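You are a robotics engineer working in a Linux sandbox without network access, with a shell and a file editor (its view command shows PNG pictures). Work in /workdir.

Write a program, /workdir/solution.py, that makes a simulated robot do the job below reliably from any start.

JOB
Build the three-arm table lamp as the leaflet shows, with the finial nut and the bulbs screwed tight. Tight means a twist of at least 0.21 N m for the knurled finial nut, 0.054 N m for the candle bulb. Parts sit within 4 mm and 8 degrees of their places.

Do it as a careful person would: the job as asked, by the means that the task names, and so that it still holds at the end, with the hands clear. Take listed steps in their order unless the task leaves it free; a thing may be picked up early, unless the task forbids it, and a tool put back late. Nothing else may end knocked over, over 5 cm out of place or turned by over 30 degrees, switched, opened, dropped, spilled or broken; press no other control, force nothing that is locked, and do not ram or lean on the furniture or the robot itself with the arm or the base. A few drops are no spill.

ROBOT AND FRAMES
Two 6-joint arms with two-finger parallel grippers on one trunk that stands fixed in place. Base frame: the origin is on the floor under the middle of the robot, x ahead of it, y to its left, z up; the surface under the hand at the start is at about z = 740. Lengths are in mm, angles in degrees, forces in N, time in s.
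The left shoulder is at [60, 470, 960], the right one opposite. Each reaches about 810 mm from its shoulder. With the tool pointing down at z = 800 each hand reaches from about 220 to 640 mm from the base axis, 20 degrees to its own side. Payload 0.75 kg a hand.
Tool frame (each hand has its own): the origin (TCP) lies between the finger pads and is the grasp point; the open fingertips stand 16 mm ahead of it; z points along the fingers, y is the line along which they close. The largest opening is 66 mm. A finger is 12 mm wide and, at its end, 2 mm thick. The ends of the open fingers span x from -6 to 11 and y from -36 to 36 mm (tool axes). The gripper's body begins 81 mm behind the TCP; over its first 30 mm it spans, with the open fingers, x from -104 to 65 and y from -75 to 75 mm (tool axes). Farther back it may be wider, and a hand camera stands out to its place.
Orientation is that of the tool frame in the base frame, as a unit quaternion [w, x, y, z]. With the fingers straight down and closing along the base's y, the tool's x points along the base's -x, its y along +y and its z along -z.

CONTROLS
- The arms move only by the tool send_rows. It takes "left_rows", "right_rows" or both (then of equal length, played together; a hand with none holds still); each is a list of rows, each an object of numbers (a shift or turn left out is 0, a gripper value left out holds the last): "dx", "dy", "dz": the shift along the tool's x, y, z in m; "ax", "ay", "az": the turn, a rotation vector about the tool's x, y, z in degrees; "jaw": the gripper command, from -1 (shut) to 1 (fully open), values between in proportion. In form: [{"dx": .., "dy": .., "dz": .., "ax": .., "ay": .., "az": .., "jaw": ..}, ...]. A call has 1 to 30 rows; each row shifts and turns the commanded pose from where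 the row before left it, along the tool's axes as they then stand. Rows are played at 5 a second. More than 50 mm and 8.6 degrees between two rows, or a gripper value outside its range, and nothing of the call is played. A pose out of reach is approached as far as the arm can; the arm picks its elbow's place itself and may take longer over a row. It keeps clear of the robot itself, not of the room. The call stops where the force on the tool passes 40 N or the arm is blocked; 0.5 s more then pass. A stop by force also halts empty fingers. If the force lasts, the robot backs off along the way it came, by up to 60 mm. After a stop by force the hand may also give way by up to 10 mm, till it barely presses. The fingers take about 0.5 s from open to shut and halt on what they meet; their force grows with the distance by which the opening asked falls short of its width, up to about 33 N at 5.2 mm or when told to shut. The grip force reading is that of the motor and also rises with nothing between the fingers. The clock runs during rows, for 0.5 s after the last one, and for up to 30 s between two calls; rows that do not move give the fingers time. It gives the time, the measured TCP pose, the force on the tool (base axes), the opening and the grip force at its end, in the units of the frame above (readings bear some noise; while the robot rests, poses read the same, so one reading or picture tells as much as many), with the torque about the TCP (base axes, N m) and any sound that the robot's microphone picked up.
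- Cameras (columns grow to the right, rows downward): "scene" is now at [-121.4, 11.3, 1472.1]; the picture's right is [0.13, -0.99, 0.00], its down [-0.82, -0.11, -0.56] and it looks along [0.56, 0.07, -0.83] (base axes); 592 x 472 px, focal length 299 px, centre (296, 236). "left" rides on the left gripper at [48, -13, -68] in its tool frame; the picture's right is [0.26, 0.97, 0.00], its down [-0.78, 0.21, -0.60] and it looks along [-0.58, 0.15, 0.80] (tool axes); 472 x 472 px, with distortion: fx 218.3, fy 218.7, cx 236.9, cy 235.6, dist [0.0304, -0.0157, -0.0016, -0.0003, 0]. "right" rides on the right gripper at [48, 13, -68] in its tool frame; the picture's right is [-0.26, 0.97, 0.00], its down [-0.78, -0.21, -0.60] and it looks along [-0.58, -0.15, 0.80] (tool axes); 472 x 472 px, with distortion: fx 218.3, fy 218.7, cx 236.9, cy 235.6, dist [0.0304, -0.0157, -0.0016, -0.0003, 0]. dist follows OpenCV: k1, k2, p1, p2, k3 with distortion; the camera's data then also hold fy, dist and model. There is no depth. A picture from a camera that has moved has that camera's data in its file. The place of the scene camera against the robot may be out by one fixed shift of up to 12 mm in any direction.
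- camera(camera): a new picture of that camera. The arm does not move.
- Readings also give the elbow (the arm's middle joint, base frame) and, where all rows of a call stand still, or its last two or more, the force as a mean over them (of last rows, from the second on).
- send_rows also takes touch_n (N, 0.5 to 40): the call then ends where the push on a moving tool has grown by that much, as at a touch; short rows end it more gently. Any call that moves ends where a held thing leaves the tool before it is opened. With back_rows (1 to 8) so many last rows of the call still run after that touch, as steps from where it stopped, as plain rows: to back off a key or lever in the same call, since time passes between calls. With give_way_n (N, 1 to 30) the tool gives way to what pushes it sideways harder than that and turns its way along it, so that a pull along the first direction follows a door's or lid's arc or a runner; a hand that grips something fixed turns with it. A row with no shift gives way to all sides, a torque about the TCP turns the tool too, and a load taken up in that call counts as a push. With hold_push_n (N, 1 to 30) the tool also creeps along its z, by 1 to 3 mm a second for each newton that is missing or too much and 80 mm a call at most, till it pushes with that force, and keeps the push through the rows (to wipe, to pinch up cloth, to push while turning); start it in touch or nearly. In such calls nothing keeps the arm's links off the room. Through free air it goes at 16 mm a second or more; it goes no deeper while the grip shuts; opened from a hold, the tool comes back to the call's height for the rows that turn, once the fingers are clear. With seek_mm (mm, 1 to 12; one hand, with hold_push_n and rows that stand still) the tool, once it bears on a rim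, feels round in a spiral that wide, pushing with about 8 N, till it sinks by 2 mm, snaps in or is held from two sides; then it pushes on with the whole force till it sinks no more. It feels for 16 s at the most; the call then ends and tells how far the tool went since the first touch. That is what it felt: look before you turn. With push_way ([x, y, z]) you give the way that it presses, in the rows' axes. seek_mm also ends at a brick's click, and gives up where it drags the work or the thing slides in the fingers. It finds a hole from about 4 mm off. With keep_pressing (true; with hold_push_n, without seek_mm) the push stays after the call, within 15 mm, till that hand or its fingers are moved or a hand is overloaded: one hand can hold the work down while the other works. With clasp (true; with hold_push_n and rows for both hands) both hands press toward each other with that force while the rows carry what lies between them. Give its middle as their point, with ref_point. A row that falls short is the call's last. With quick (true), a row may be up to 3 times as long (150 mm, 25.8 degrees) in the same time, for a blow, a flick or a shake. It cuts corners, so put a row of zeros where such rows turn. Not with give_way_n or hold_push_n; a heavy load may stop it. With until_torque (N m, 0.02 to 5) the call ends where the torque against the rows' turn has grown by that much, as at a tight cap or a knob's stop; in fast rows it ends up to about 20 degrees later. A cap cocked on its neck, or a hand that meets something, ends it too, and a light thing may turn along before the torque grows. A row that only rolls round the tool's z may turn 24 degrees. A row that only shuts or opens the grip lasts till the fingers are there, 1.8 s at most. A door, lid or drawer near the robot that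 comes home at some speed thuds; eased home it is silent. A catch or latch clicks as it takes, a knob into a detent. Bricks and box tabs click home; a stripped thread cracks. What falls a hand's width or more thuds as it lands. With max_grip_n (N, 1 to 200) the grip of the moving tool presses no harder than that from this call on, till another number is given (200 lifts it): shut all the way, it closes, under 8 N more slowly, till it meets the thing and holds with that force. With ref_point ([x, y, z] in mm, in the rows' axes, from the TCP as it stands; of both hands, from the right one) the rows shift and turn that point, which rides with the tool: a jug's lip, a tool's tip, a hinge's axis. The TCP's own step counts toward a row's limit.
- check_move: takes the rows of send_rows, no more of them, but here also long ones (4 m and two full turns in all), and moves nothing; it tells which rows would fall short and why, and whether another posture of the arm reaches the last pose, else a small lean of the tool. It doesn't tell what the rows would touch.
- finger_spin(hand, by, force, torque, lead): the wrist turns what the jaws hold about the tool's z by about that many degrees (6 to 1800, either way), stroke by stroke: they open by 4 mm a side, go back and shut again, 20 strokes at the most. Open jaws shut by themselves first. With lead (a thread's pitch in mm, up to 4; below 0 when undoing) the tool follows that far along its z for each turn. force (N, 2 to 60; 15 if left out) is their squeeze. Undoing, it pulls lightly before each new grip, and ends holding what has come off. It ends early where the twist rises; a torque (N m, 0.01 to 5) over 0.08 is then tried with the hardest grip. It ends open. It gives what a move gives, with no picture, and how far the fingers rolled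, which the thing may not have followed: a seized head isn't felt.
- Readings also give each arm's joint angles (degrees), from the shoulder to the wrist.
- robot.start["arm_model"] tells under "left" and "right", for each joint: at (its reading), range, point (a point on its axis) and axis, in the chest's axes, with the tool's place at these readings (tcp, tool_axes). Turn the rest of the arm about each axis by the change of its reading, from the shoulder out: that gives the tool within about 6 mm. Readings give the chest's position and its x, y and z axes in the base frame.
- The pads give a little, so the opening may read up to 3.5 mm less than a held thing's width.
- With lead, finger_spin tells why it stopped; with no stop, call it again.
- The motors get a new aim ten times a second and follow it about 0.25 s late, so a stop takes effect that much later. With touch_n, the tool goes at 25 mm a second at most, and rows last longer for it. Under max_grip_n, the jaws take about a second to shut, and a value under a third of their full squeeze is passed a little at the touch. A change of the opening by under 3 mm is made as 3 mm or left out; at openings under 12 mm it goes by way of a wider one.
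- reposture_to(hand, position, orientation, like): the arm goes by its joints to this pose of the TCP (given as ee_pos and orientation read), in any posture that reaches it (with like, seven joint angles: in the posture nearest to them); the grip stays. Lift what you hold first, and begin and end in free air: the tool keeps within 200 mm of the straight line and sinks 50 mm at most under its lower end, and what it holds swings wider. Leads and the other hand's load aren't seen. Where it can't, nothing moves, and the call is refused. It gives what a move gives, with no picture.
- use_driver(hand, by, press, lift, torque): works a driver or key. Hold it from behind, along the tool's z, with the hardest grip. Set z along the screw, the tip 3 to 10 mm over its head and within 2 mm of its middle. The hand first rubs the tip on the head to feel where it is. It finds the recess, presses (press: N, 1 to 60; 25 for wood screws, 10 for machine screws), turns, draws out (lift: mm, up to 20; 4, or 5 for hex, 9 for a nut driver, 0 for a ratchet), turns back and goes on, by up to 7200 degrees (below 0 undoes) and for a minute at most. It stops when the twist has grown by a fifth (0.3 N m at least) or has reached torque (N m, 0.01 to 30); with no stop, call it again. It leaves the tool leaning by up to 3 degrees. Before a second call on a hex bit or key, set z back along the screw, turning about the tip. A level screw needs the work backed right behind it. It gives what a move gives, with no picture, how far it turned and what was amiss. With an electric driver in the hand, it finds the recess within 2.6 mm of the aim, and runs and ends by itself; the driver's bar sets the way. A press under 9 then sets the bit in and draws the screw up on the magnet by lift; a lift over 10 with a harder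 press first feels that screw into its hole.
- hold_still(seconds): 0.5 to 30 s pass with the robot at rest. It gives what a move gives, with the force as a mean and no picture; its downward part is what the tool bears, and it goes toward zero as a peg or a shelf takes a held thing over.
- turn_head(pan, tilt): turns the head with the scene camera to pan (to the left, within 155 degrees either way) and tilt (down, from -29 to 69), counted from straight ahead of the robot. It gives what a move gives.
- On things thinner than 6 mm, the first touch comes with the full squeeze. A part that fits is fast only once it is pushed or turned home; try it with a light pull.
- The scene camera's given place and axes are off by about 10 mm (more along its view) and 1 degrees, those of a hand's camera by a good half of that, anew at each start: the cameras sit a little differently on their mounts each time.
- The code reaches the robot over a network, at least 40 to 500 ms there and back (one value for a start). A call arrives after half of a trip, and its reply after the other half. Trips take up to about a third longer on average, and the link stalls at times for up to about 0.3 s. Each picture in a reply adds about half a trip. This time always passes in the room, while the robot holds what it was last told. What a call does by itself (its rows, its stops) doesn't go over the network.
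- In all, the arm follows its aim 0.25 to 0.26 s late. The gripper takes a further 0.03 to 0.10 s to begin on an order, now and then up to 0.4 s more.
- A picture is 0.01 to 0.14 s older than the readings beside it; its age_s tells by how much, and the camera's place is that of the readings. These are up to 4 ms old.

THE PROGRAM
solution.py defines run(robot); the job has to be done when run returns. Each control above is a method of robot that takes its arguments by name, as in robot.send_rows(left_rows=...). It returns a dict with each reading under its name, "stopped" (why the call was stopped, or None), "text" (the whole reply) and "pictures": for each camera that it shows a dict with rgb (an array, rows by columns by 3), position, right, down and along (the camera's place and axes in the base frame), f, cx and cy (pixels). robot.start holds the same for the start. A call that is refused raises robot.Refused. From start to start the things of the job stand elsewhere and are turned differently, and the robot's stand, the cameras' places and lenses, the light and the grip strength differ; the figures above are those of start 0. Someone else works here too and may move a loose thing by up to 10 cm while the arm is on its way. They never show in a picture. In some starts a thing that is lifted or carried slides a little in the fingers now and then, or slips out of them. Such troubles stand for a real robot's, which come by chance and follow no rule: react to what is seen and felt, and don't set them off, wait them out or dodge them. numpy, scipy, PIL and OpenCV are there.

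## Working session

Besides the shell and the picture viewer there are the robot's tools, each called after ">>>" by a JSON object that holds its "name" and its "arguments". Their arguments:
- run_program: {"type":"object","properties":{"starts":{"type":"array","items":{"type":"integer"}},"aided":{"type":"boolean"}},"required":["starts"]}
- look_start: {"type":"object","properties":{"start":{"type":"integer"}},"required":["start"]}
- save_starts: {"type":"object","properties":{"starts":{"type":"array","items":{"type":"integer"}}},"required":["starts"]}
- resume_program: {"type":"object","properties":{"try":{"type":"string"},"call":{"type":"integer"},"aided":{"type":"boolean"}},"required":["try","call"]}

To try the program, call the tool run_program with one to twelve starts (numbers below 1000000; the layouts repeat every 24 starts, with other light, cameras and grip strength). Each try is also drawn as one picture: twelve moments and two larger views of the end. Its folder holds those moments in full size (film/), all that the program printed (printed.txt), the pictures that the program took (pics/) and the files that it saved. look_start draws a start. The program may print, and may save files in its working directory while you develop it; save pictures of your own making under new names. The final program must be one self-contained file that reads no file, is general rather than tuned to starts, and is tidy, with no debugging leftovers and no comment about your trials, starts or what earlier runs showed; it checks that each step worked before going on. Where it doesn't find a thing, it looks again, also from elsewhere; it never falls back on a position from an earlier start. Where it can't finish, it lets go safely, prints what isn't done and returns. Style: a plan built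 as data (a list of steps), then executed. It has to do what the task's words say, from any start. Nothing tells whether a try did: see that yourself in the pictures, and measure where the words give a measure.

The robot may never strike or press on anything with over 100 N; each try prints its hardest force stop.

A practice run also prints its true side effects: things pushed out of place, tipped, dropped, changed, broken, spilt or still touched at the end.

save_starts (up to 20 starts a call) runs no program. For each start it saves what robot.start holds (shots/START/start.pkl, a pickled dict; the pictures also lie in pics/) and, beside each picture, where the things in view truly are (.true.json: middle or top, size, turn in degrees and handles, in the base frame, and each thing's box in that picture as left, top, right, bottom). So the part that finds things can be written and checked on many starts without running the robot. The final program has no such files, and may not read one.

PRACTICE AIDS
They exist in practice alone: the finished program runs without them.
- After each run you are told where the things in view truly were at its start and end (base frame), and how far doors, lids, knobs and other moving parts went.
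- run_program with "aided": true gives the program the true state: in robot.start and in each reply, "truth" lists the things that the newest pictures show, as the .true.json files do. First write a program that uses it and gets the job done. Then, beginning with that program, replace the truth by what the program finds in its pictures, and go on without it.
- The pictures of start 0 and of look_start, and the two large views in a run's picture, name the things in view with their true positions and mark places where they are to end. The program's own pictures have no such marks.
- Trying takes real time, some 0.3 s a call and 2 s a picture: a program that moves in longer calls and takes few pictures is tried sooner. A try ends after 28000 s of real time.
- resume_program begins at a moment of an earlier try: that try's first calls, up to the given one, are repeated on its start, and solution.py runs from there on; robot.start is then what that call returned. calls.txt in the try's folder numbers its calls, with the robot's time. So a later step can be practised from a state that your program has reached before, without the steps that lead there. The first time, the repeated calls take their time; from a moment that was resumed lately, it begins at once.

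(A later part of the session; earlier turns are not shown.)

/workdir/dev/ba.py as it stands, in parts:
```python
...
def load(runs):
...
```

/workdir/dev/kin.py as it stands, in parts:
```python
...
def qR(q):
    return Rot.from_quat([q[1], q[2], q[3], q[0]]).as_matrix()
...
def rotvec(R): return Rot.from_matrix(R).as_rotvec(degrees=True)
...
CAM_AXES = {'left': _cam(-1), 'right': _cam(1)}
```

>>> {"name": "run_program", "arguments": {"starts": [0,3,5,6,9,10,13,14,19,20,21,23], "aided": true}}

```text
start 0: the program ran to its end; ended at 79 s after 57 calls; force stops 0; side effects: none; picture: runs/007_start0/film.png
truly, at the start (base frame, mm): lamp foot middle [513.0, -50.0, 829.0], turned -90.0 degrees; brass stem middle [365.0, -169.0, 767.0], turned 66.0 degrees; china bead middle [400.0, 21.0, 764.0], turned -114.0 degrees; lamp hub middle [423.0, 100.0, 762.0], turned -90.0 degrees; hub cover middle [373.0, -42.0, 756.0], turned -90.0 degrees; lamp arm middle [383.0, -262.0, 800.0], turned -90.0 degrees; drip pan middle [329.0, 180.0, 755.0], turned 77.0 degrees; candle sleeve middle [541.0, 77.0, 763.0], turned 12.0 degrees; tulip shade middle [408.0, 246.0, 783.0], turned 79.0 degrees; lamp arm middle [478.0, -262.0, 800.0], turned -90.0 degrees; drip pan middle [488.0, 188.0, 755.0], turned -90.0 degrees; candle sleeve middle [488.0, 91.0, 763.0], turned 56.0 degrees; tulip shade middle [380.0, 382.0, 774.0], turned -44.0 degrees; lamp arm middle [573.0, -262.0, 800.0], turned -90.0 degrees; drip pan middle [583.0, 188.0, 755.0], turned -90.0 degrees; candle sleeve middle [543.0, -159.0, 763.0], turned -45.0 degrees
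truly, at the end (base frame, mm): lamp foot middle [513.0, -50.0, 829.0], turned -90.0 degrees; brass stem middle [365.0, -169.0, 767.0], turned 66.0 degrees; china bead middle [400.0, 21.0, 764.0], turned -114.0 degrees; lamp hub middle [423.0, 100.0, 762.0], turned -90.0 degrees; hub cover middle [373.0, -42.0, 756.0], turned -90.0 degrees; lamp arm middle [383.0, -262.0, 800.0], turned -90.0 degrees; drip pan middle [329.0, 180.0, 755.0], turned 77.0 degrees; candle sleeve middle [541.0, 77.0, 763.0], turned 12.0 degrees; tulip shade middle [408.0, 246.0, 783.0], turned 79.0 degrees; lamp arm middle [478.0, -262.0, 800.0], turned -90.0 degrees; drip pan middle [488.0, 188.0, 755.0], turned -90.0 degrees; candle sleeve middle [488.0, 91.0, 763.0], turned 56.0 degrees; tulip shade middle [380.0, 382.0, 774.0], turned -44.0 degrees; lamp arm middle [573.0, -262.0, 800.0], turned -90.0 degrees; drip pan middle [583.0, 188.0, 755.0], turned -90.0 degrees; candle sleeve middle [543.0, -159.0, 763.0], turned -45.0 degrees
/workdir/runs/007_start0 True
60.536521673202515

start 3: the program ran to its end; ended at 59 s after 57 calls; force stops 0; side effects: none; picture: runs/007_start3/film.png
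truly, at the start (base frame, mm): lamp foot middle [534.0, -45.0, 829.0], turned -91.0 degrees; brass stem middle [403.0, -163.0, 767.0], turned -8.0 degrees; china bead middle [396.0, 43.0, 764.0], turned -91.0 degrees; lamp hub middle [447.0, 107.0, 762.0], turned -91.0 degrees; hub cover middle [395.0, -34.0, 756.0], turned -91.0 degrees; lamp arm middle [400.0, -254.0, 800.0], turned -91.0 degrees; drip pan middle [358.0, 185.0, 755.0], turned -66.0 degrees; candle sleeve middle [537.0, 105.0, 763.0], turned -91.0 degrees; tulip shade middle [367.0, 292.0, 783.0], turned 155.0 degrees; lamp arm middle [495.0, -256.0, 800.0], turned -91.0 degrees; drip pan middle [514.0, 194.0, 755.0], turned -91.0 degrees; candle sleeve middle [631.0, 33.0, 763.0], turned -91.0 degrees; tulip shade middle [487.0, 392.0, 767.0], turned -3.0 degrees; lamp arm middle [590.0, -258.0, 800.0], turned -91.0 degrees; drip pan middle [594.0, 190.0, 755.0], turned -99.0 degrees; candle sleeve middle [537.0, -151.0, 763.0], turned -148.0 degrees
truly, at the end (base frame, mm): lamp foot middle [534.0, -45.0, 829.0], turned -91.0 degrees; brass stem middle [403.0, -163.0, 767.0], turned -8.0 degrees; china bead middle [396.0, 43.0, 764.0], turned -91.0 degrees; lamp hub middle [447.0, 107.0, 762.0], turned -91.0 degrees; hub cover middle [395.0, -34.0, 756.0], turned -91.0 degrees; lamp arm middle [400.0, -254.0, 800.0], turned -91.0 degrees; drip pan middle [358.0, 185.0, 755.0], turned -66.0 degrees; candle sleeve middle [537.0, 105.0, 763.0], turned -91.0 degrees; tulip shade middle [367.0, 292.0, 783.0], turned 155.0 degrees; lamp arm middle [495.0, -256.0, 800.0], turned -91.0 degrees; drip pan middle [514.0, 194.0, 755.0], turned -91.0 degrees; candle sleeve middle [631.0, 33.0, 763.0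], turned -91.0 degrees; tulip shade middle [487.0, 392.0, 767.0], turned -3.0 degrees; lamp arm middle [590.0, -258.0, 800.0], turned -91.0 degrees; drip pan middle [594.0, 190.0, 755.0], turned -99.0 degrees; candle sleeve middle [537.0, -151.0, 763.0], turned -148.0 degrees
/workdir/runs/007_start3 True
54.19596576690674

start 5: the program ran to its end; ended at 50 s after 57 calls; force stops 0; side effects: none; picture: runs/007_start5/film.png
truly, at the start (base frame, mm): lamp foot middle [513.0, -50.0, 829.0], turned -90.0 degrees; brass stem middle [331.0, 67.0, 767.0], turned 105.0 degrees; china bead middle [403.0, 29.0, 764.0], turned -135.0 degrees; lamp hub middle [423.0, 100.0, 762.0], turned -90.0 degrees; hub cover middle [363.0, -51.0, 756.0], turned 178.0 degrees; lamp arm middle [383.0, -262.0, 800.0], turned -90.0 degrees; drip pan middle [393.0, 188.0, 755.0], turned -90.0 degrees; candle sleeve middle [499.0, 56.0, 763.0], turned 23.0 degrees; tulip shade middle [363.0, 295.0, 783.0], turned -62.0 degrees; lamp arm middle [478.0, -262.0, 800.0], turned -90.0 degrees; drip pan middle [488.0, 188.0, 755.0], turned -90.0 degrees; candle sleeve middle [611.0, -18.0, 763.0], turned 32.0 degrees; tulip shade middle [564.0, 387.0, 767.0], turned -173.0 degrees; lamp arm middle [573.0, -262.0, 800.0], turned -90.0 degrees; drip pan middle [583.0, 188.0, 755.0], turned -90.0 degrees; candle sleeve middle [533.0, -150.0, 763.0], turned 121.0 degrees
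truly, at the end (base frame, mm): lamp foot middle [513.0, -50.0, 829.0], turned -90.0 degrees; brass stem middle [331.0, 67.0, 767.0], turned 105.0 degrees; china bead middle [403.0, 29.0, 764.0], turned -135.0 degrees; lamp hub middle [423.0, 100.0, 762.0], turned -90.0 degrees; hub cover middle [363.0, -51.0, 756.0], turned 178.0 degrees; lamp arm middle [383.0, -262.0, 800.0], turned -90.0 degrees; drip pan middle [393.0, 188.0, 755.0], turned -90.0 degrees; candle sleeve middle [499.0, 56.0, 763.0], turned 23.0 degrees; tulip shade middle [363.0, 295.0, 783.0], turned -62.0 degrees; lamp arm middle [478.0, -262.0, 800.0], turned -90.0 degrees; drip pan middle [488.0, 188.0, 755.0], turned -90.0 degrees; candle sleeve middle [611.0, -18.0, 763.0], turned 32.0 degrees; tulip shade middle [564.0, 387.0, 767.0], turned -173.0 degrees; lamp arm middle [573.0, -262.0, 800.0], turned -90.0 degrees; drip pan middle [583.0, 188.0, 755.0], turned -90.0 degrees; candle sleeve middle [533.0, -150.0, 763.0], turned 121.0 degrees
/workdir/runs/007_start5 True
46.0297486782074

start 6: the program ran to its end; ended at 66 s after 57 calls; force stops 0; side effects: none; picture: runs/007_start6/film.png
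truly, at the start (base frame, mm): lamp foot middle [510.0, -60.0, 829.0], turned -89.0 degrees; brass stem middle [594.0, -173.0, 767.0], turned -74.0 degrees; china bead middle [594.0, 105.0, 764.0], turned -173.0 degrees; lamp hub middle [444.0, 51.0, 762.0], turned -2.0 degrees; hub cover middle [370.0, -54.0, 756.0], turned -89.0 degrees; lamp arm middle [383.0, -274.0, 800.0], turned -89.0 degrees; drip pan middle [344.0, 176.0, 755.0], turned 167.0 degrees; candle sleeve middle [537.0, 70.0, 763.0], turned 89.0 degrees; tulip shade middle [386.0, 262.0, 783.0], turned -89.0 degrees; lamp arm middle [478.0, -272.0, 800.0], turned -89.0 degrees; drip pan middle [482.0, 178.0, 755.0], turned -89.0 degrees; candle sleeve middle [609.0, -18.0, 763.0], turned -37.0 degrees; tulip shade middle [575.0, 344.0, 774.0], turned -2.0 degrees; lamp arm middle [573.0, -271.0, 800.0], turned -89.0 degrees; drip pan middle [577.0, 179.0, 755.0], turned -89.0 degrees; candle sleeve middle [427.0, -226.0, 763.0], turned -175.0 degrees
truly, at the end (base frame, mm): lamp foot middle [510.0, -60.0, 829.0], turned -89.0 degrees; brass stem middle [594.0, -173.0, 767.0], turned -74.0 degrees; china bead middle [594.0, 105.0, 764.0], turned -173.0 degrees; lamp hub middle [444.0, 51.0, 762.0], turned -2.0 degrees; hub cover middle [370.0, -54.0, 756.0], turned -89.0 degrees; lamp arm middle [383.0, -274.0, 800.0], turned -89.0 degrees; drip pan middle [344.0, 176.0, 755.0], turned 167.0 degrees; candle sleeve middle [537.0, 70.0, 763.0], turned 89.0 degrees; tulip shade middle [386.0, 262.0, 783.0], turned -89.0 degrees; lamp arm middle [478.0, -272.0, 800.0], turned -89.0 degrees; drip pan middle [482.0, 178.0, 755.0], turned -89.0 degrees; candle sleeve middle [609.0, -18.0, 763.0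], turned -37.0 degrees; tulip shade middle [575.0, 344.0, 774.0], turned -2.0 degrees; lamp arm middle [573.0, -271.0, 800.0], turned -89.0 degrees; drip pan middle [577.0, 179.0, 755.0], turned -89.0 degrees; candle sleeve middle [427.0, -226.0, 763.0], turned -175.0 degrees
/workdir/runs/007_start6 True
58.33541440963745

start 9: the program ran to its end; ended at 51 s after 57 calls; force stops 0; side effects: none; picture: runs/007_start9/film.png
truly, at the start (base frame, mm): lamp foot middle [413.0, 100.0, 829.0], turned -90.0 degrees; brass stem middle [358.0, -16.0, 767.0], turned -6.0 degrees; china bead middle [273.0, 185.0, 764.0], turned -90.0 degrees; lamp hub middle [323.0, 250.0, 762.0], turned -90.0 degrees; hub cover middle [278.0, 102.0, 756.0], turned 17.0 degrees; lamp arm middle [283.0, -112.0, 800.0], turned -90.0 degrees; drip pan middle [293.0, 338.0, 755.0], turned -90.0 degrees; candle sleeve middle [380.0, 254.0, 763.0], turned -170.0 degrees; tulip shade middle [300.0, 480.0, 779.0], turned 14.0 degrees; lamp arm middle [378.0, -112.0, 800.0], turned -90.0 degrees; drip pan middle [388.0, 338.0, 755.0], turned -90.0 degrees; candle sleeve middle [423.0, 198.0, 763.0], turned -25.0 degrees; tulip shade middle [412.0, 522.0, 774.0], turned 85.0 degrees; lamp arm middle [473.0, -112.0, 800.0], turned -90.0 degrees; drip pan middle [483.0, 338.0, 755.0], turned -90.0 degrees; candle sleeve middle [439.0, -13.0, 763.0], turned -38.0 degrees
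truly, at the end (base frame, mm): lamp foot middle [413.0, 100.0, 829.0], turned -90.0 degrees; brass stem middle [358.0, -16.0, 767.0], turned -6.0 degrees; china bead middle [273.0, 185.0, 764.0], turned -90.0 degrees; lamp hub middle [323.0, 250.0, 762.0], turned -90.0 degrees; hub cover middle [278.0, 102.0, 756.0], turned 17.0 degrees; lamp arm middle [283.0, -112.0, 800.0], turned -90.0 degrees; drip pan middle [293.0, 338.0, 755.0], turned -90.0 degrees; candle sleeve middle [380.0, 254.0, 763.0], turned -170.0 degrees; tulip shade middle [300.0, 480.0, 779.0], turned 14.0 degrees; lamp arm middle [378.0, -112.0, 800.0], turned -90.0 degrees; drip pan middle [388.0, 338.0, 755.0], turned -90.0 degrees; candle sleeve middle [423.0, 198.0, 763.0], turned -25.0 degrees; tulip shade middle [412.0, 522.0, 774.0], turned 85.0 degrees; lamp arm middle [473.0, -112.0, 800.0], turned -90.0 degrees; drip pan middle [483.0, 338.0, 755.0], turned -90.0 degrees; candle sleeve middle [439.0, -13.0, 763.0], turned -38.0 degrees
/workdir/runs/007_start9 True
48.64483952522278

start 10: the program ran to its end; ended at 75 s after 57 calls; force stops 0; side effects: none; picture: runs/007_start10/film.png
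truly, at the start (base frame, mm): lamp foot middle [513.0, 50.0, 829.0], turned -90.0 degrees; brass stem middle [354.0, -62.0, 767.0], turned -172.0 degrees; china bead middle [389.0, 177.0, 764.0], turned 91.0 degrees; lamp hub middle [460.0, 162.0, 762.0], turned -90.0 degrees; hub cover middle [379.0, 46.0, 756.0], turned 142.0 degrees; lamp arm middle [383.0, -162.0, 800.0], turned -90.0 degrees; drip pan middle [393.0, 288.0, 755.0], turned -90.0 degrees; candle sleeve middle [509.0, 226.0, 763.0], turned -24.0 degrees; tulip shade middle [358.0, 380.0, 783.0], turned 126.0 degrees; lamp arm middle [478.0, -162.0, 800.0], turned -90.0 degrees; drip pan middle [488.0, 288.0, 755.0], turned -90.0 degrees; candle sleeve middle [580.0, 150.0, 763.0], turned -101.0 degrees; tulip shade middle [671.0, 313.0, 783.0], turned -45.0 degrees; lamp arm middle [573.0, -162.0, 800.0], turned -90.0 degrees; drip pan middle [583.0, 288.0, 755.0], turned -90.0 degrees; candle sleeve middle [513.0, -54.0, 763.0], turned -59.0 degrees
truly, at the end (base frame, mm): lamp foot middle [513.0, 50.0, 829.0], turned -90.0 degrees; brass stem middle [354.0, -62.0, 767.0], turned -172.0 degrees; china bead middle [389.0, 177.0, 764.0], turned 91.0 degrees; lamp hub middle [460.0, 162.0, 762.0], turned -90.0 degrees; hub cover middle [379.0, 46.0, 756.0], turned 142.0 degrees; lamp arm middle [383.0, -162.0, 800.0], turned -90.0 degrees; drip pan middle [393.0, 288.0, 755.0], turned -90.0 degrees; candle sleeve middle [509.0, 226.0, 763.0], turned -24.0 degrees; tulip shade middle [358.0, 380.0, 783.0], turned 126.0 degrees; lamp arm middle [478.0, -162.0, 800.0], turned -90.0 degrees; drip pan middle [488.0, 288.0, 755.0], turned -90.0 degrees; candle sleeve middle [580.0, 150.0, 763.0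], turned -101.0 degrees; tulip shade middle [671.0, 313.0, 783.0], turned -45.0 degrees; lamp arm middle [573.0, -162.0, 800.0], turned -90.0 degrees; drip pan middle [583.0, 288.0, 755.0], turned -90.0 degrees; candle sleeve middle [513.0, -54.0, 763.0], turned -59.0 degrees
/workdir/runs/007_start10 True
63.485310792922974

start 13: the program ran to its end; ended at 56 s after 57 calls; force stops 0; side effects: none; picture: runs/007_start13/film.png
truly, at the start (base frame, mm): lamp foot middle [461.0, -8.0, 829.0], turned -90.0 degrees; brass stem middle [277.0, -117.0, 767.0], turned 124.0 degrees; china bead middle [321.0, 78.0, 764.0], turned -90.0 degrees; lamp hub middle [371.0, 143.0, 762.0], turned -90.0 degrees; hub cover middle [323.0, -11.0, 756.0], turned 122.0 degrees; lamp arm middle [330.0, -219.0, 800.0], turned -90.0 degrees; drip pan middle [325.0, 240.0, 755.0], turned 121.0 degrees; candle sleeve middle [439.0, 90.0, 763.0], turned 109.0 degrees; tulip shade middle [309.0, 433.0, 767.0], turned -172.0 degrees; lamp arm middle [425.0, -220.0, 800.0], turned -90.0 degrees; drip pan middle [436.0, 231.0, 755.0], turned -90.0 degrees; candle sleeve middle [556.0, 72.0, 763.0], turned -90.0 degrees; tulip shade middle [423.0, 419.0, 774.0], turned -159.0 degrees; lamp arm middle [520.0, -220.0, 800.0], turned -90.0 degrees; drip pan middle [519.0, 227.0, 755.0], turned -37.0 degrees; candle sleeve middle [561.0, -113.0, 763.0], turned -170.0 degrees
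truly, at the end (base frame, mm): lamp foot middle [461.0, -8.0, 829.0], turned -90.0 degrees; brass stem middle [277.0, -117.0, 767.0], turned 124.0 degrees; china bead middle [321.0, 78.0, 764.0], turned -90.0 degrees; lamp hub middle [371.0, 143.0, 762.0], turned -90.0 degrees; hub cover middle [323.0, -11.0, 756.0], turned 122.0 degrees; lamp arm middle [330.0, -219.0, 800.0], turned -90.0 degrees; drip pan middle [325.0, 240.0, 755.0], turned 121.0 degrees; candle sleeve middle [439.0, 90.0, 763.0], turned 109.0 degrees; tulip shade middle [309.0, 433.0, 767.0], turned -172.0 degrees; lamp arm middle [425.0, -220.0, 800.0], turned -90.0 degrees; drip pan middle [436.0, 231.0, 755.0], turned -90.0 degrees; candle sleeve middle [556.0, 72.0, 763.0], turned -90.0 degrees; tulip shade middle [423.0, 419.0, 774.0], turned -159.0 degrees; lamp arm middle [520.0, -220.0, 800.0], turned -90.0 degrees; drip pan middle [519.0, 227.0, 755.0], turned -37.0 degrees; candle sleeve middle [561.0, -113.0, 763.0], turned -170.0 degrees
/workdir/runs/007_start13 True
53.022703886032104

start 14: the program ran to its end; ended at 59 s after 57 calls; force stops 0; side effects: none; picture: runs/007_start14/film.png
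truly, at the start (base frame, mm): lamp foot middle [493.0, -90.0, 829.0], turned -89.0 degrees; brass stem middle [373.0, -120.0, 767.0], turned -90.0 degrees; china bead middle [405.0, 28.0, 764.0], turned -84.0 degrees; lamp hub middle [423.0, 100.0, 762.0], turned -90.0 degrees; hub cover middle [373.0, -42.0, 756.0], turned -90.0 degrees; lamp arm middle [383.0, -262.0, 800.0], turned -90.0 degrees; drip pan middle [332.0, 247.0, 755.0], turned 81.0 degrees; candle sleeve middle [533.0, 94.0, 763.0], turned 87.0 degrees; tulip shade middle [367.0, 375.0, 774.0], turned 98.0 degrees; lamp arm middle [478.0, -262.0, 800.0], turned -90.0 degrees; drip pan middle [488.0, 188.0, 755.0], turned -90.0 degrees; candle sleeve middle [501.0, 20.0, 763.0], turned 172.0 degrees; tulip shade middle [556.0, 336.0, 778.0], turned -82.0 degrees; lamp arm middle [573.0, -262.0, 800.0], turned -90.0 degrees; drip pan middle [583.0, 188.0, 755.0], turned -90.0 degrees; candle sleeve middle [332.0, -179.0, 763.0], turned -90.0 degrees
truly, at the end (base frame, mm): lamp foot middle [493.0, -90.0, 829.0], turned -89.0 degrees; brass stem middle [373.0, -120.0, 767.0], turned -90.0 degrees; china bead middle [405.0, 28.0, 764.0], turned -84.0 degrees; lamp hub middle [423.0, 100.0, 762.0], turned -90.0 degrees; hub cover middle [373.0, -42.0, 756.0], turned -90.0 degrees; lamp arm middle [383.0, -262.0, 800.0], turned -90.0 degrees; drip pan middle [332.0, 247.0, 755.0], turned 81.0 degrees; candle sleeve middle [533.0, 94.0, 763.0], turned 87.0 degrees; tulip shade middle [367.0, 375.0, 774.0], turned 98.0 degrees; lamp arm middle [478.0, -262.0, 800.0], turned -90.0 degrees; drip pan middle [488.0, 188.0, 755.0], turned -90.0 degrees; candle sleeve middle [501.0, 20.0, 763.0],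 turned 172.0 degrees; tulip shade middle [556.0, 336.0, 778.0], turned -82.0 degrees; lamp arm middle [573.0, -262.0, 800.0], turned -90.0 degrees; drip pan middle [583.0, 188.0, 755.0], turned -90.0 degrees; candle sleeve middle [332.0, -179.0, 763.0], turned -90.0 degrees
/workdir/runs/007_start14 True
53.453290700912476

start 19: the program ran to its end; ended at 44 s after 57 calls; force stops 0; side effects: none; picture: runs/007_start19/film.png
truly, at the start (base frame, mm): lamp foot middle [462.0, -79.0, 829.0], turned -162.0 degrees; brass stem middle [390.0, -212.0, 767.0], turned -107.0 degrees; china bead middle [343.0, -4.0, 764.0], turned -91.0 degrees; lamp hub middle [338.0, 70.0, 762.0], turned -18.0 degrees; hub cover middle [342.0, -81.0, 756.0], turned -91.0 degrees; lamp arm middle [349.0, -301.0, 800.0], turned -91.0 degrees; drip pan middle [366.0, 149.0, 755.0], turned -91.0 degrees; candle sleeve middle [484.0, 59.0, 763.0], turned -91.0 degrees; tulip shade middle [339.0, 293.0, 779.0], turned 40.0 degrees; lamp arm middle [444.0, -303.0, 800.0], turned -91.0 degrees; drip pan middle [461.0, 147.0, 755.0], turned -91.0 degrees; candle sleeve middle [578.0, -13.0, 763.0], turned -91.0 degrees; tulip shade middle [469.0, 255.0, 783.0], turned 116.0 degrees; lamp arm middle [539.0, -304.0, 800.0], turned -91.0 degrees; drip pan middle [556.0, 146.0, 755.0], turned -91.0 degrees; candle sleeve middle [489.0, -204.0, 763.0], turned 119.0 degrees
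truly, at the end (base frame, mm): lamp foot middle [462.0, -79.0, 829.0], turned -162.0 degrees; brass stem middle [390.0, -212.0, 767.0], turned -107.0 degrees; china bead middle [343.0, -4.0, 764.0], turned -91.0 degrees; lamp hub middle [338.0, 70.0, 762.0], turned -18.0 degrees; hub cover middle [342.0, -81.0, 756.0], turned -91.0 degrees; lamp arm middle [349.0, -301.0, 800.0], turned -91.0 degrees; drip pan middle [366.0, 149.0, 755.0], turned -91.0 degrees; candle sleeve middle [484.0, 59.0, 763.0], turned -91.0 degrees; tulip shade middle [339.0, 293.0, 779.0], turned 40.0 degrees; lamp arm middle [444.0, -303.0, 800.0], turned -91.0 degrees; drip pan middle [461.0, 147.0, 755.0], turned -91.0 degrees; candle sleeve middle [578.0, -13.0, 763.0], turned -91.0 degrees; tulip shade middle [469.0, 255.0, 783.0], turned 116.0 degrees; lamp arm middle [539.0, -304.0, 800.0], turned -91.0 degrees; drip pan middle [556.0, 146.0, 755.0], turned -91.0 degrees; candle sleeve middle [489.0, -204.0, 763.0], turned 119.0 degrees
/workdir/runs/007_start19 True
41.518983125686646

start 20: the program ran to its end; ended at 44 s after 57 calls; force stops 0; side effects: none; picture: runs/007_start20/film.png
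truly, at the start (base frame, mm): lamp foot middle [494.0, 76.0, 829.0], turned 82.0 degrees; brass stem middle [373.0, 30.0, 767.0], turned -90.0 degrees; china bead middle [373.0, 185.0, 764.0], turned -90.0 degrees; lamp hub middle [423.0, 250.0, 762.0], turned -90.0 degrees; hub cover middle [373.0, 108.0, 756.0], turned -90.0 degrees; lamp arm middle [383.0, -112.0, 800.0], turned -90.0 degrees; drip pan middle [393.0, 338.0, 755.0], turned -90.0 degrees; candle sleeve middle [601.0, 258.0, 763.0], turned -89.0 degrees; tulip shade middle [393.0, 424.0, 783.0], turned -90.0 degrees; lamp arm middle [478.0, -112.0, 800.0], turned -90.0 degrees; drip pan middle [488.0, 338.0, 755.0], turned -90.0 degrees; candle sleeve middle [506.0, 187.0, 763.0], turned 3.0 degrees; tulip shade middle [500.0, 489.0, 774.0], turned 57.0 degrees; lamp arm middle [573.0, -112.0, 800.0], turned -90.0 degrees; drip pan middle [583.0, 338.0, 755.0], turned -90.0 degrees; candle sleeve middle [601.0, -34.0, 763.0], turned -2.0 degrees
truly, at the end (base frame, mm): lamp foot middle [494.0, 76.0, 829.0], turned 82.0 degrees; brass stem middle [373.0, 30.0, 767.0], turned -90.0 degrees; china bead middle [373.0, 185.0, 764.0], turned -90.0 degrees; lamp hub middle [423.0, 250.0, 762.0], turned -90.0 degrees; hub cover middle [373.0, 108.0, 756.0], turned -90.0 degrees; lamp arm middle [383.0, -112.0, 800.0], turned -90.0 degrees; drip pan middle [393.0, 338.0, 755.0], turned -90.0 degrees; candle sleeve middle [601.0, 258.0, 763.0], turned -89.0 degrees; tulip shade middle [393.0, 424.0, 783.0], turned -90.0 degrees; lamp arm middle [478.0, -112.0, 800.0], turned -90.0 degrees; drip pan middle [488.0, 338.0, 755.0], turned -90.0 degrees; candle sleeve middle [506.0, 187.0, 763.0], turned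 3.0 degrees; tulip shade middle [500.0, 489.0, 774.0], turned 57.0 degrees; lamp arm middle [573.0, -112.0, 800.0], turned -90.0 degrees; drip pan middle [583.0, 338.0, 755.0], turned -90.0 degrees; candle sleeve middle [601.0, -34.0, 763.0], turned -2.0 degrees
/workdir/runs/007_start20 True
43.33309745788574

start 21: the program ran to its end; ended at 47 s after 57 calls; force stops 0; side effects: none; picture: runs/007_start21/film.png
truly, at the start (base frame, mm): lamp foot middle [563.0, -50.0, 829.0], turned -90.0 degrees; brass stem middle [455.0, -167.0, 767.0], turned 39.0 degrees; china bead middle [409.0, 124.0, 764.0], turned -173.0 degrees; lamp hub middle [473.0, 100.0, 762.0], turned -90.0 degrees; hub cover middle [423.0, -42.0, 756.0], turned -90.0 degrees; lamp arm middle [433.0, -262.0, 800.0], turned -90.0 degrees; drip pan middle [443.0, 188.0, 755.0], turned -90.0 degrees; candle sleeve middle [423.0, 26.0, 763.0], turned 175.0 degrees; tulip shade middle [473.0, 294.0, 783.0], turned 67.0 degrees; lamp arm middle [528.0, -262.0, 800.0], turned -90.0 degrees; drip pan middle [538.0, 188.0, 755.0], turned -90.0 degrees; candle sleeve middle [454.0, -100.0, 763.0], turned -95.0 degrees; tulip shade middle [459.0, 394.0, 774.0], turned 47.0 degrees; lamp arm middle [623.0, -262.0, 800.0], turned -90.0 degrees; drip pan middle [633.0, 188.0, 755.0], turned -90.0 degrees; candle sleeve middle [531.0, -152.0, 763.0], turned 159.0 degrees
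truly, at the end (base frame, mm): lamp foot middle [563.0, -50.0, 829.0], turned -90.0 degrees; brass stem middle [455.0, -167.0, 767.0], turned 39.0 degrees; china bead middle [409.0, 124.0, 764.0], turned -173.0 degrees; lamp hub middle [473.0, 100.0, 762.0], turned -90.0 degrees; hub cover middle [423.0, -42.0, 756.0], turned -90.0 degrees; lamp arm middle [433.0, -262.0, 800.0], turned -90.0 degrees; drip pan middle [443.0, 188.0, 755.0], turned -90.0 degrees; candle sleeve middle [423.0, 26.0, 763.0], turned 175.0 degrees; tulip shade middle [473.0, 294.0, 783.0], turned 67.0 degrees; lamp arm middle [528.0, -262.0, 800.0], turned -90.0 degrees; drip pan middle [538.0, 188.0, 755.0], turned -90.0 degrees; candle sleeve middle [454.0, -100.0, 763.0], turned -95.0 degrees; tulip shade middle [459.0, 394.0, 774.0], turned 47.0 degrees; lamp arm middle [623.0, -262.0, 800.0], turned -90.0 degrees; drip pan middle [633.0, 188.0, 755.0], turned -90.0 degrees; candle sleeve middle [531.0, -152.0, 763.0], turned 159.0 degrees
/workdir/runs/007_start21 True
46.82192087173462

start 23: the program ran to its end; ended at 49 s after 57 calls; force stops 0; side effects: none; picture: runs/007_start23/film.png
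truly, at the start (base frame, mm): lamp foot middle [483.0, -103.0, 829.0], turned 2.0 degrees; brass stem middle [359.0, -192.0, 767.0], turned 175.0 degrees; china bead middle [373.0, -15.0, 764.0], turned -90.0 degrees; lamp hub middle [423.0, 50.0, 762.0], turned -90.0 degrees; hub cover middle [361.0, -117.0, 756.0], turned 41.0 degrees; lamp arm middle [383.0, -312.0, 800.0], turned -90.0 degrees; drip pan middle [393.0, 138.0, 755.0], turned -90.0 degrees; candle sleeve middle [364.0, 61.0, 763.0], turned 100.0 degrees; tulip shade middle [587.0, 236.0, 783.0], turned 5.0 degrees; lamp arm middle [478.0, -312.0, 800.0], turned -90.0 degrees; drip pan middle [488.0, 138.0, 755.0], turned -90.0 degrees; candle sleeve middle [608.0, -20.0, 763.0], turned -90.0 degrees; tulip shade middle [674.0, 231.0, 783.0], turned 21.0 degrees; lamp arm middle [573.0, -312.0, 800.0], turned -90.0 degrees; drip pan middle [583.0, 138.0, 755.0], turned -90.0 degrees; candle sleeve middle [503.0, -204.0, 763.0], turned -104.0 degrees
truly, at the end (base frame, mm): lamp foot middle [483.0, -103.0, 829.0], turned 2.0 degrees; brass stem middle [359.0, -192.0, 767.0], turned 175.0 degrees; china bead middle [373.0, -15.0, 764.0], turned -90.0 degrees; lamp hub middle [423.0, 50.0, 762.0], turned -90.0 degrees; hub cover middle [361.0, -117.0, 756.0], turned 41.0 degrees; lamp arm middle [383.0, -312.0, 800.0], turned -90.0 degrees; drip pan middle [393.0, 138.0, 755.0], turned -90.0 degrees; candle sleeve middle [364.0, 61.0, 763.0], turned 100.0 degrees; tulip shade middle [587.0, 236.0, 783.0], turned 5.0 degrees; lamp arm middle [478.0, -312.0, 800.0], turned -90.0 degrees; drip pan middle [488.0, 138.0, 755.0], turned -90.0 degrees; candle sleeve middle [608.0, -20.0, 763.0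], turned -90.0 degrees; tulip shade middle [674.0, 231.0, 783.0], turned 21.0 degrees; lamp arm middle [573.0, -312.0, 800.0], turned -90.0 degrees; drip pan middle [583.0, 138.0, 755.0], turned -90.0 degrees; candle sleeve middle [503.0, -204.0, 763.0], turned -104.0 degrees
/workdir/runs/007_start23 True
48.31567931175232
```

```bash
cd /workdir/dev
cat > t6.py <<'EOF'
from kin import *
import pickle
from PIL import Image
np.set_printoptions(suppress=True,linewidth=200,precision=2)
M={'left':[],'right':[]}
for s in [0,3,5,6,9,10,13,14,19,20,21,23]:
    L=pickle.load(open(f'../runs/007_start{s}/log.pkl','rb'))
    ims=[]
    for i,e in enumerate(L):
        if e['name']=='camera' and i>37:
            h=e['kw']['camera'];P=e['r']['pictures'][h]; ims.append(P['rgb'])
            nx=[x for x in L[i:] if x['name']=='hold_still'][0]['r']; r=e['last']
            p=(np.array(r[h+'_ee_pos'])+nx[h+'_ee_pos'])/2;R=qR(np.array(r[h+'_orientation'])+nx[h+'_orientation']);C=np.array([P['right'],P['down'],P['along']]).T
            M[h].append(np.r_[R.T@(P['position']-p),rotvec(R.T@C@CAM_AXES[h].T),np.array(r[h+'_ee_pos'])-nx[h+'_ee_pos']])
            if s==0: print(h,r[h+'_gripper_width'],r[h+'_gripper_force'],P.keys())
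    if s==5: Image.fromarray(np.vstack([np.hstack(ims[0::2]),np.hstack(ims[1::2])])).save('a.png')
    if s==5: Image.fromarray(np.vstack([np.hstack([e['r']['pictures'][e['kw']['camera']]['rgb'] for e in L[:38] if e['name']=='camera' and e['kw']['camera']==h][k:k+6]) for h in('left','right') for k in (0,6)])).resize((1890,1260)).save('b.png')
for h in M:
    a=np.array(M[h]);print(h,a.mean(0),a.std(0)); print(a.reshape(12,4,-1).mean(1)[:,:6])
EOF
python3 t6.py
```

```text
left 66.0 0.1 dict_keys(['position', 'right', 'down', 'along', 'f', 'cx', 'cy', 'fy', 'dist', 'model', 'age_s', 'rgb'])
right 66.0 0.0 dict_keys(['position', 'right', 'down', 'along', 'f', 'cx', 'cy', 'fy', 'dist', 'model', 'age_s', 'rgb'])
left 46.0 0.0 dict_keys(['position', 'right', 'down', 'along', 'f', 'cx', 'cy', 'fy', 'dist', 'model', 'age_s', 'rgb'])
right 46.0 0.0 dict_keys(['position', 'right', 'down', 'along', 'f', 'cx', 'cy', 'fy', 'dist', 'model', 'age_s', 'rgb'])
left 23.1 0.1 dict_keys(['position', 'right', 'down', 'along', 'f', 'cx', 'cy', 'fy', 'dist', 'model', 'age_s', 'rgb'])
right 23.1 0.1 dict_keys(['position', 'right', 'down', 'along', 'f', 'cx', 'cy', 'fy', 'dist', 'model', 'age_s', 'rgb'])
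left 0.0 26.3 dict_keys(['position', 'right', 'down', 'along', 'f', 'cx', 'cy', 'fy', 'dist', 'model', 'age_s', 'rgb'])
right 0.0 26.1 dict_keys(['position', 'right', 'down', 'along', 'f', 'cx', 'cy', 'fy', 'dist', 'model', 'age_s', 'rgb'])
left [ 48.56 -12.67 -67.82  -0.11   0.1    0.1    0.12  -0.04  -0.02] [0.27 0.5  0.19 0.05 0.06 0.06 0.07 0.1  0.13]
[[ 48.83 -12.38 -67.98  -0.2    0.08   0.09]
 [ 48.44 -12.14 -68.06  -0.08   0.1    0.04]
 [ 48.47 -12.64 -67.96  -0.11   0.11   0.12]
 [ 48.37 -13.05 -67.75  -0.12   0.04   0.08]
 [ 48.34 -13.25 -67.65  -0.09   0.14   0.05]
 [ 48.67 -13.24 -67.91  -0.12   0.     0.08]
 [ 48.28 -13.22 -67.66  -0.12   0.11   0.13]
 [ 48.59 -12.08 -67.64  -0.1    0.1    0.13]
 [ 48.92 -13.13 -67.88  -0.05   0.05   0.23]
 [ 48.86 -12.83 -67.95  -0.08   0.21   0.08]
 [ 48.6  -12.02 -67.82  -0.14   0.14   0.11]
 [ 48.29 -12.1  -67.54  -0.09   0.13   0.09]]
right [ 46.88  12.7  -67.57   0.1    0.12  -0.1    0.13   0.03  -0.01] [0.2  0.64 0.27 0.06 0.06 0.06 0.08 0.11 0.11]
[[ 46.46  12.19 -67.27   0.02   0.15  -0.13]
 [ 46.9   12.27 -67.42   0.15   0.09  -0.15]
 [ 46.95  12.65 -67.21   0.11   0.09  -0.08]
 [ 47.02  13.36 -67.61   0.08   0.04  -0.14]
 [ 46.79  13.27 -67.93   0.1    0.2   -0.18]
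 [ 46.96  13.32 -67.67   0.1    0.02  -0.13]
 [ 47.25  13.39 -67.8    0.05   0.11  -0.08]
 [ 46.96  11.88 -67.74   0.14   0.12  -0.09]
 [ 46.74  13.42 -67.42   0.16   0.07   0.03]
 [ 46.84  12.93 -67.31   0.12   0.23  -0.11]
 [ 46.81  11.84 -67.44   0.08   0.14  -0.08]
 [ 46.87  11.87 -67.99   0.12   0.18  -0.06]]
```

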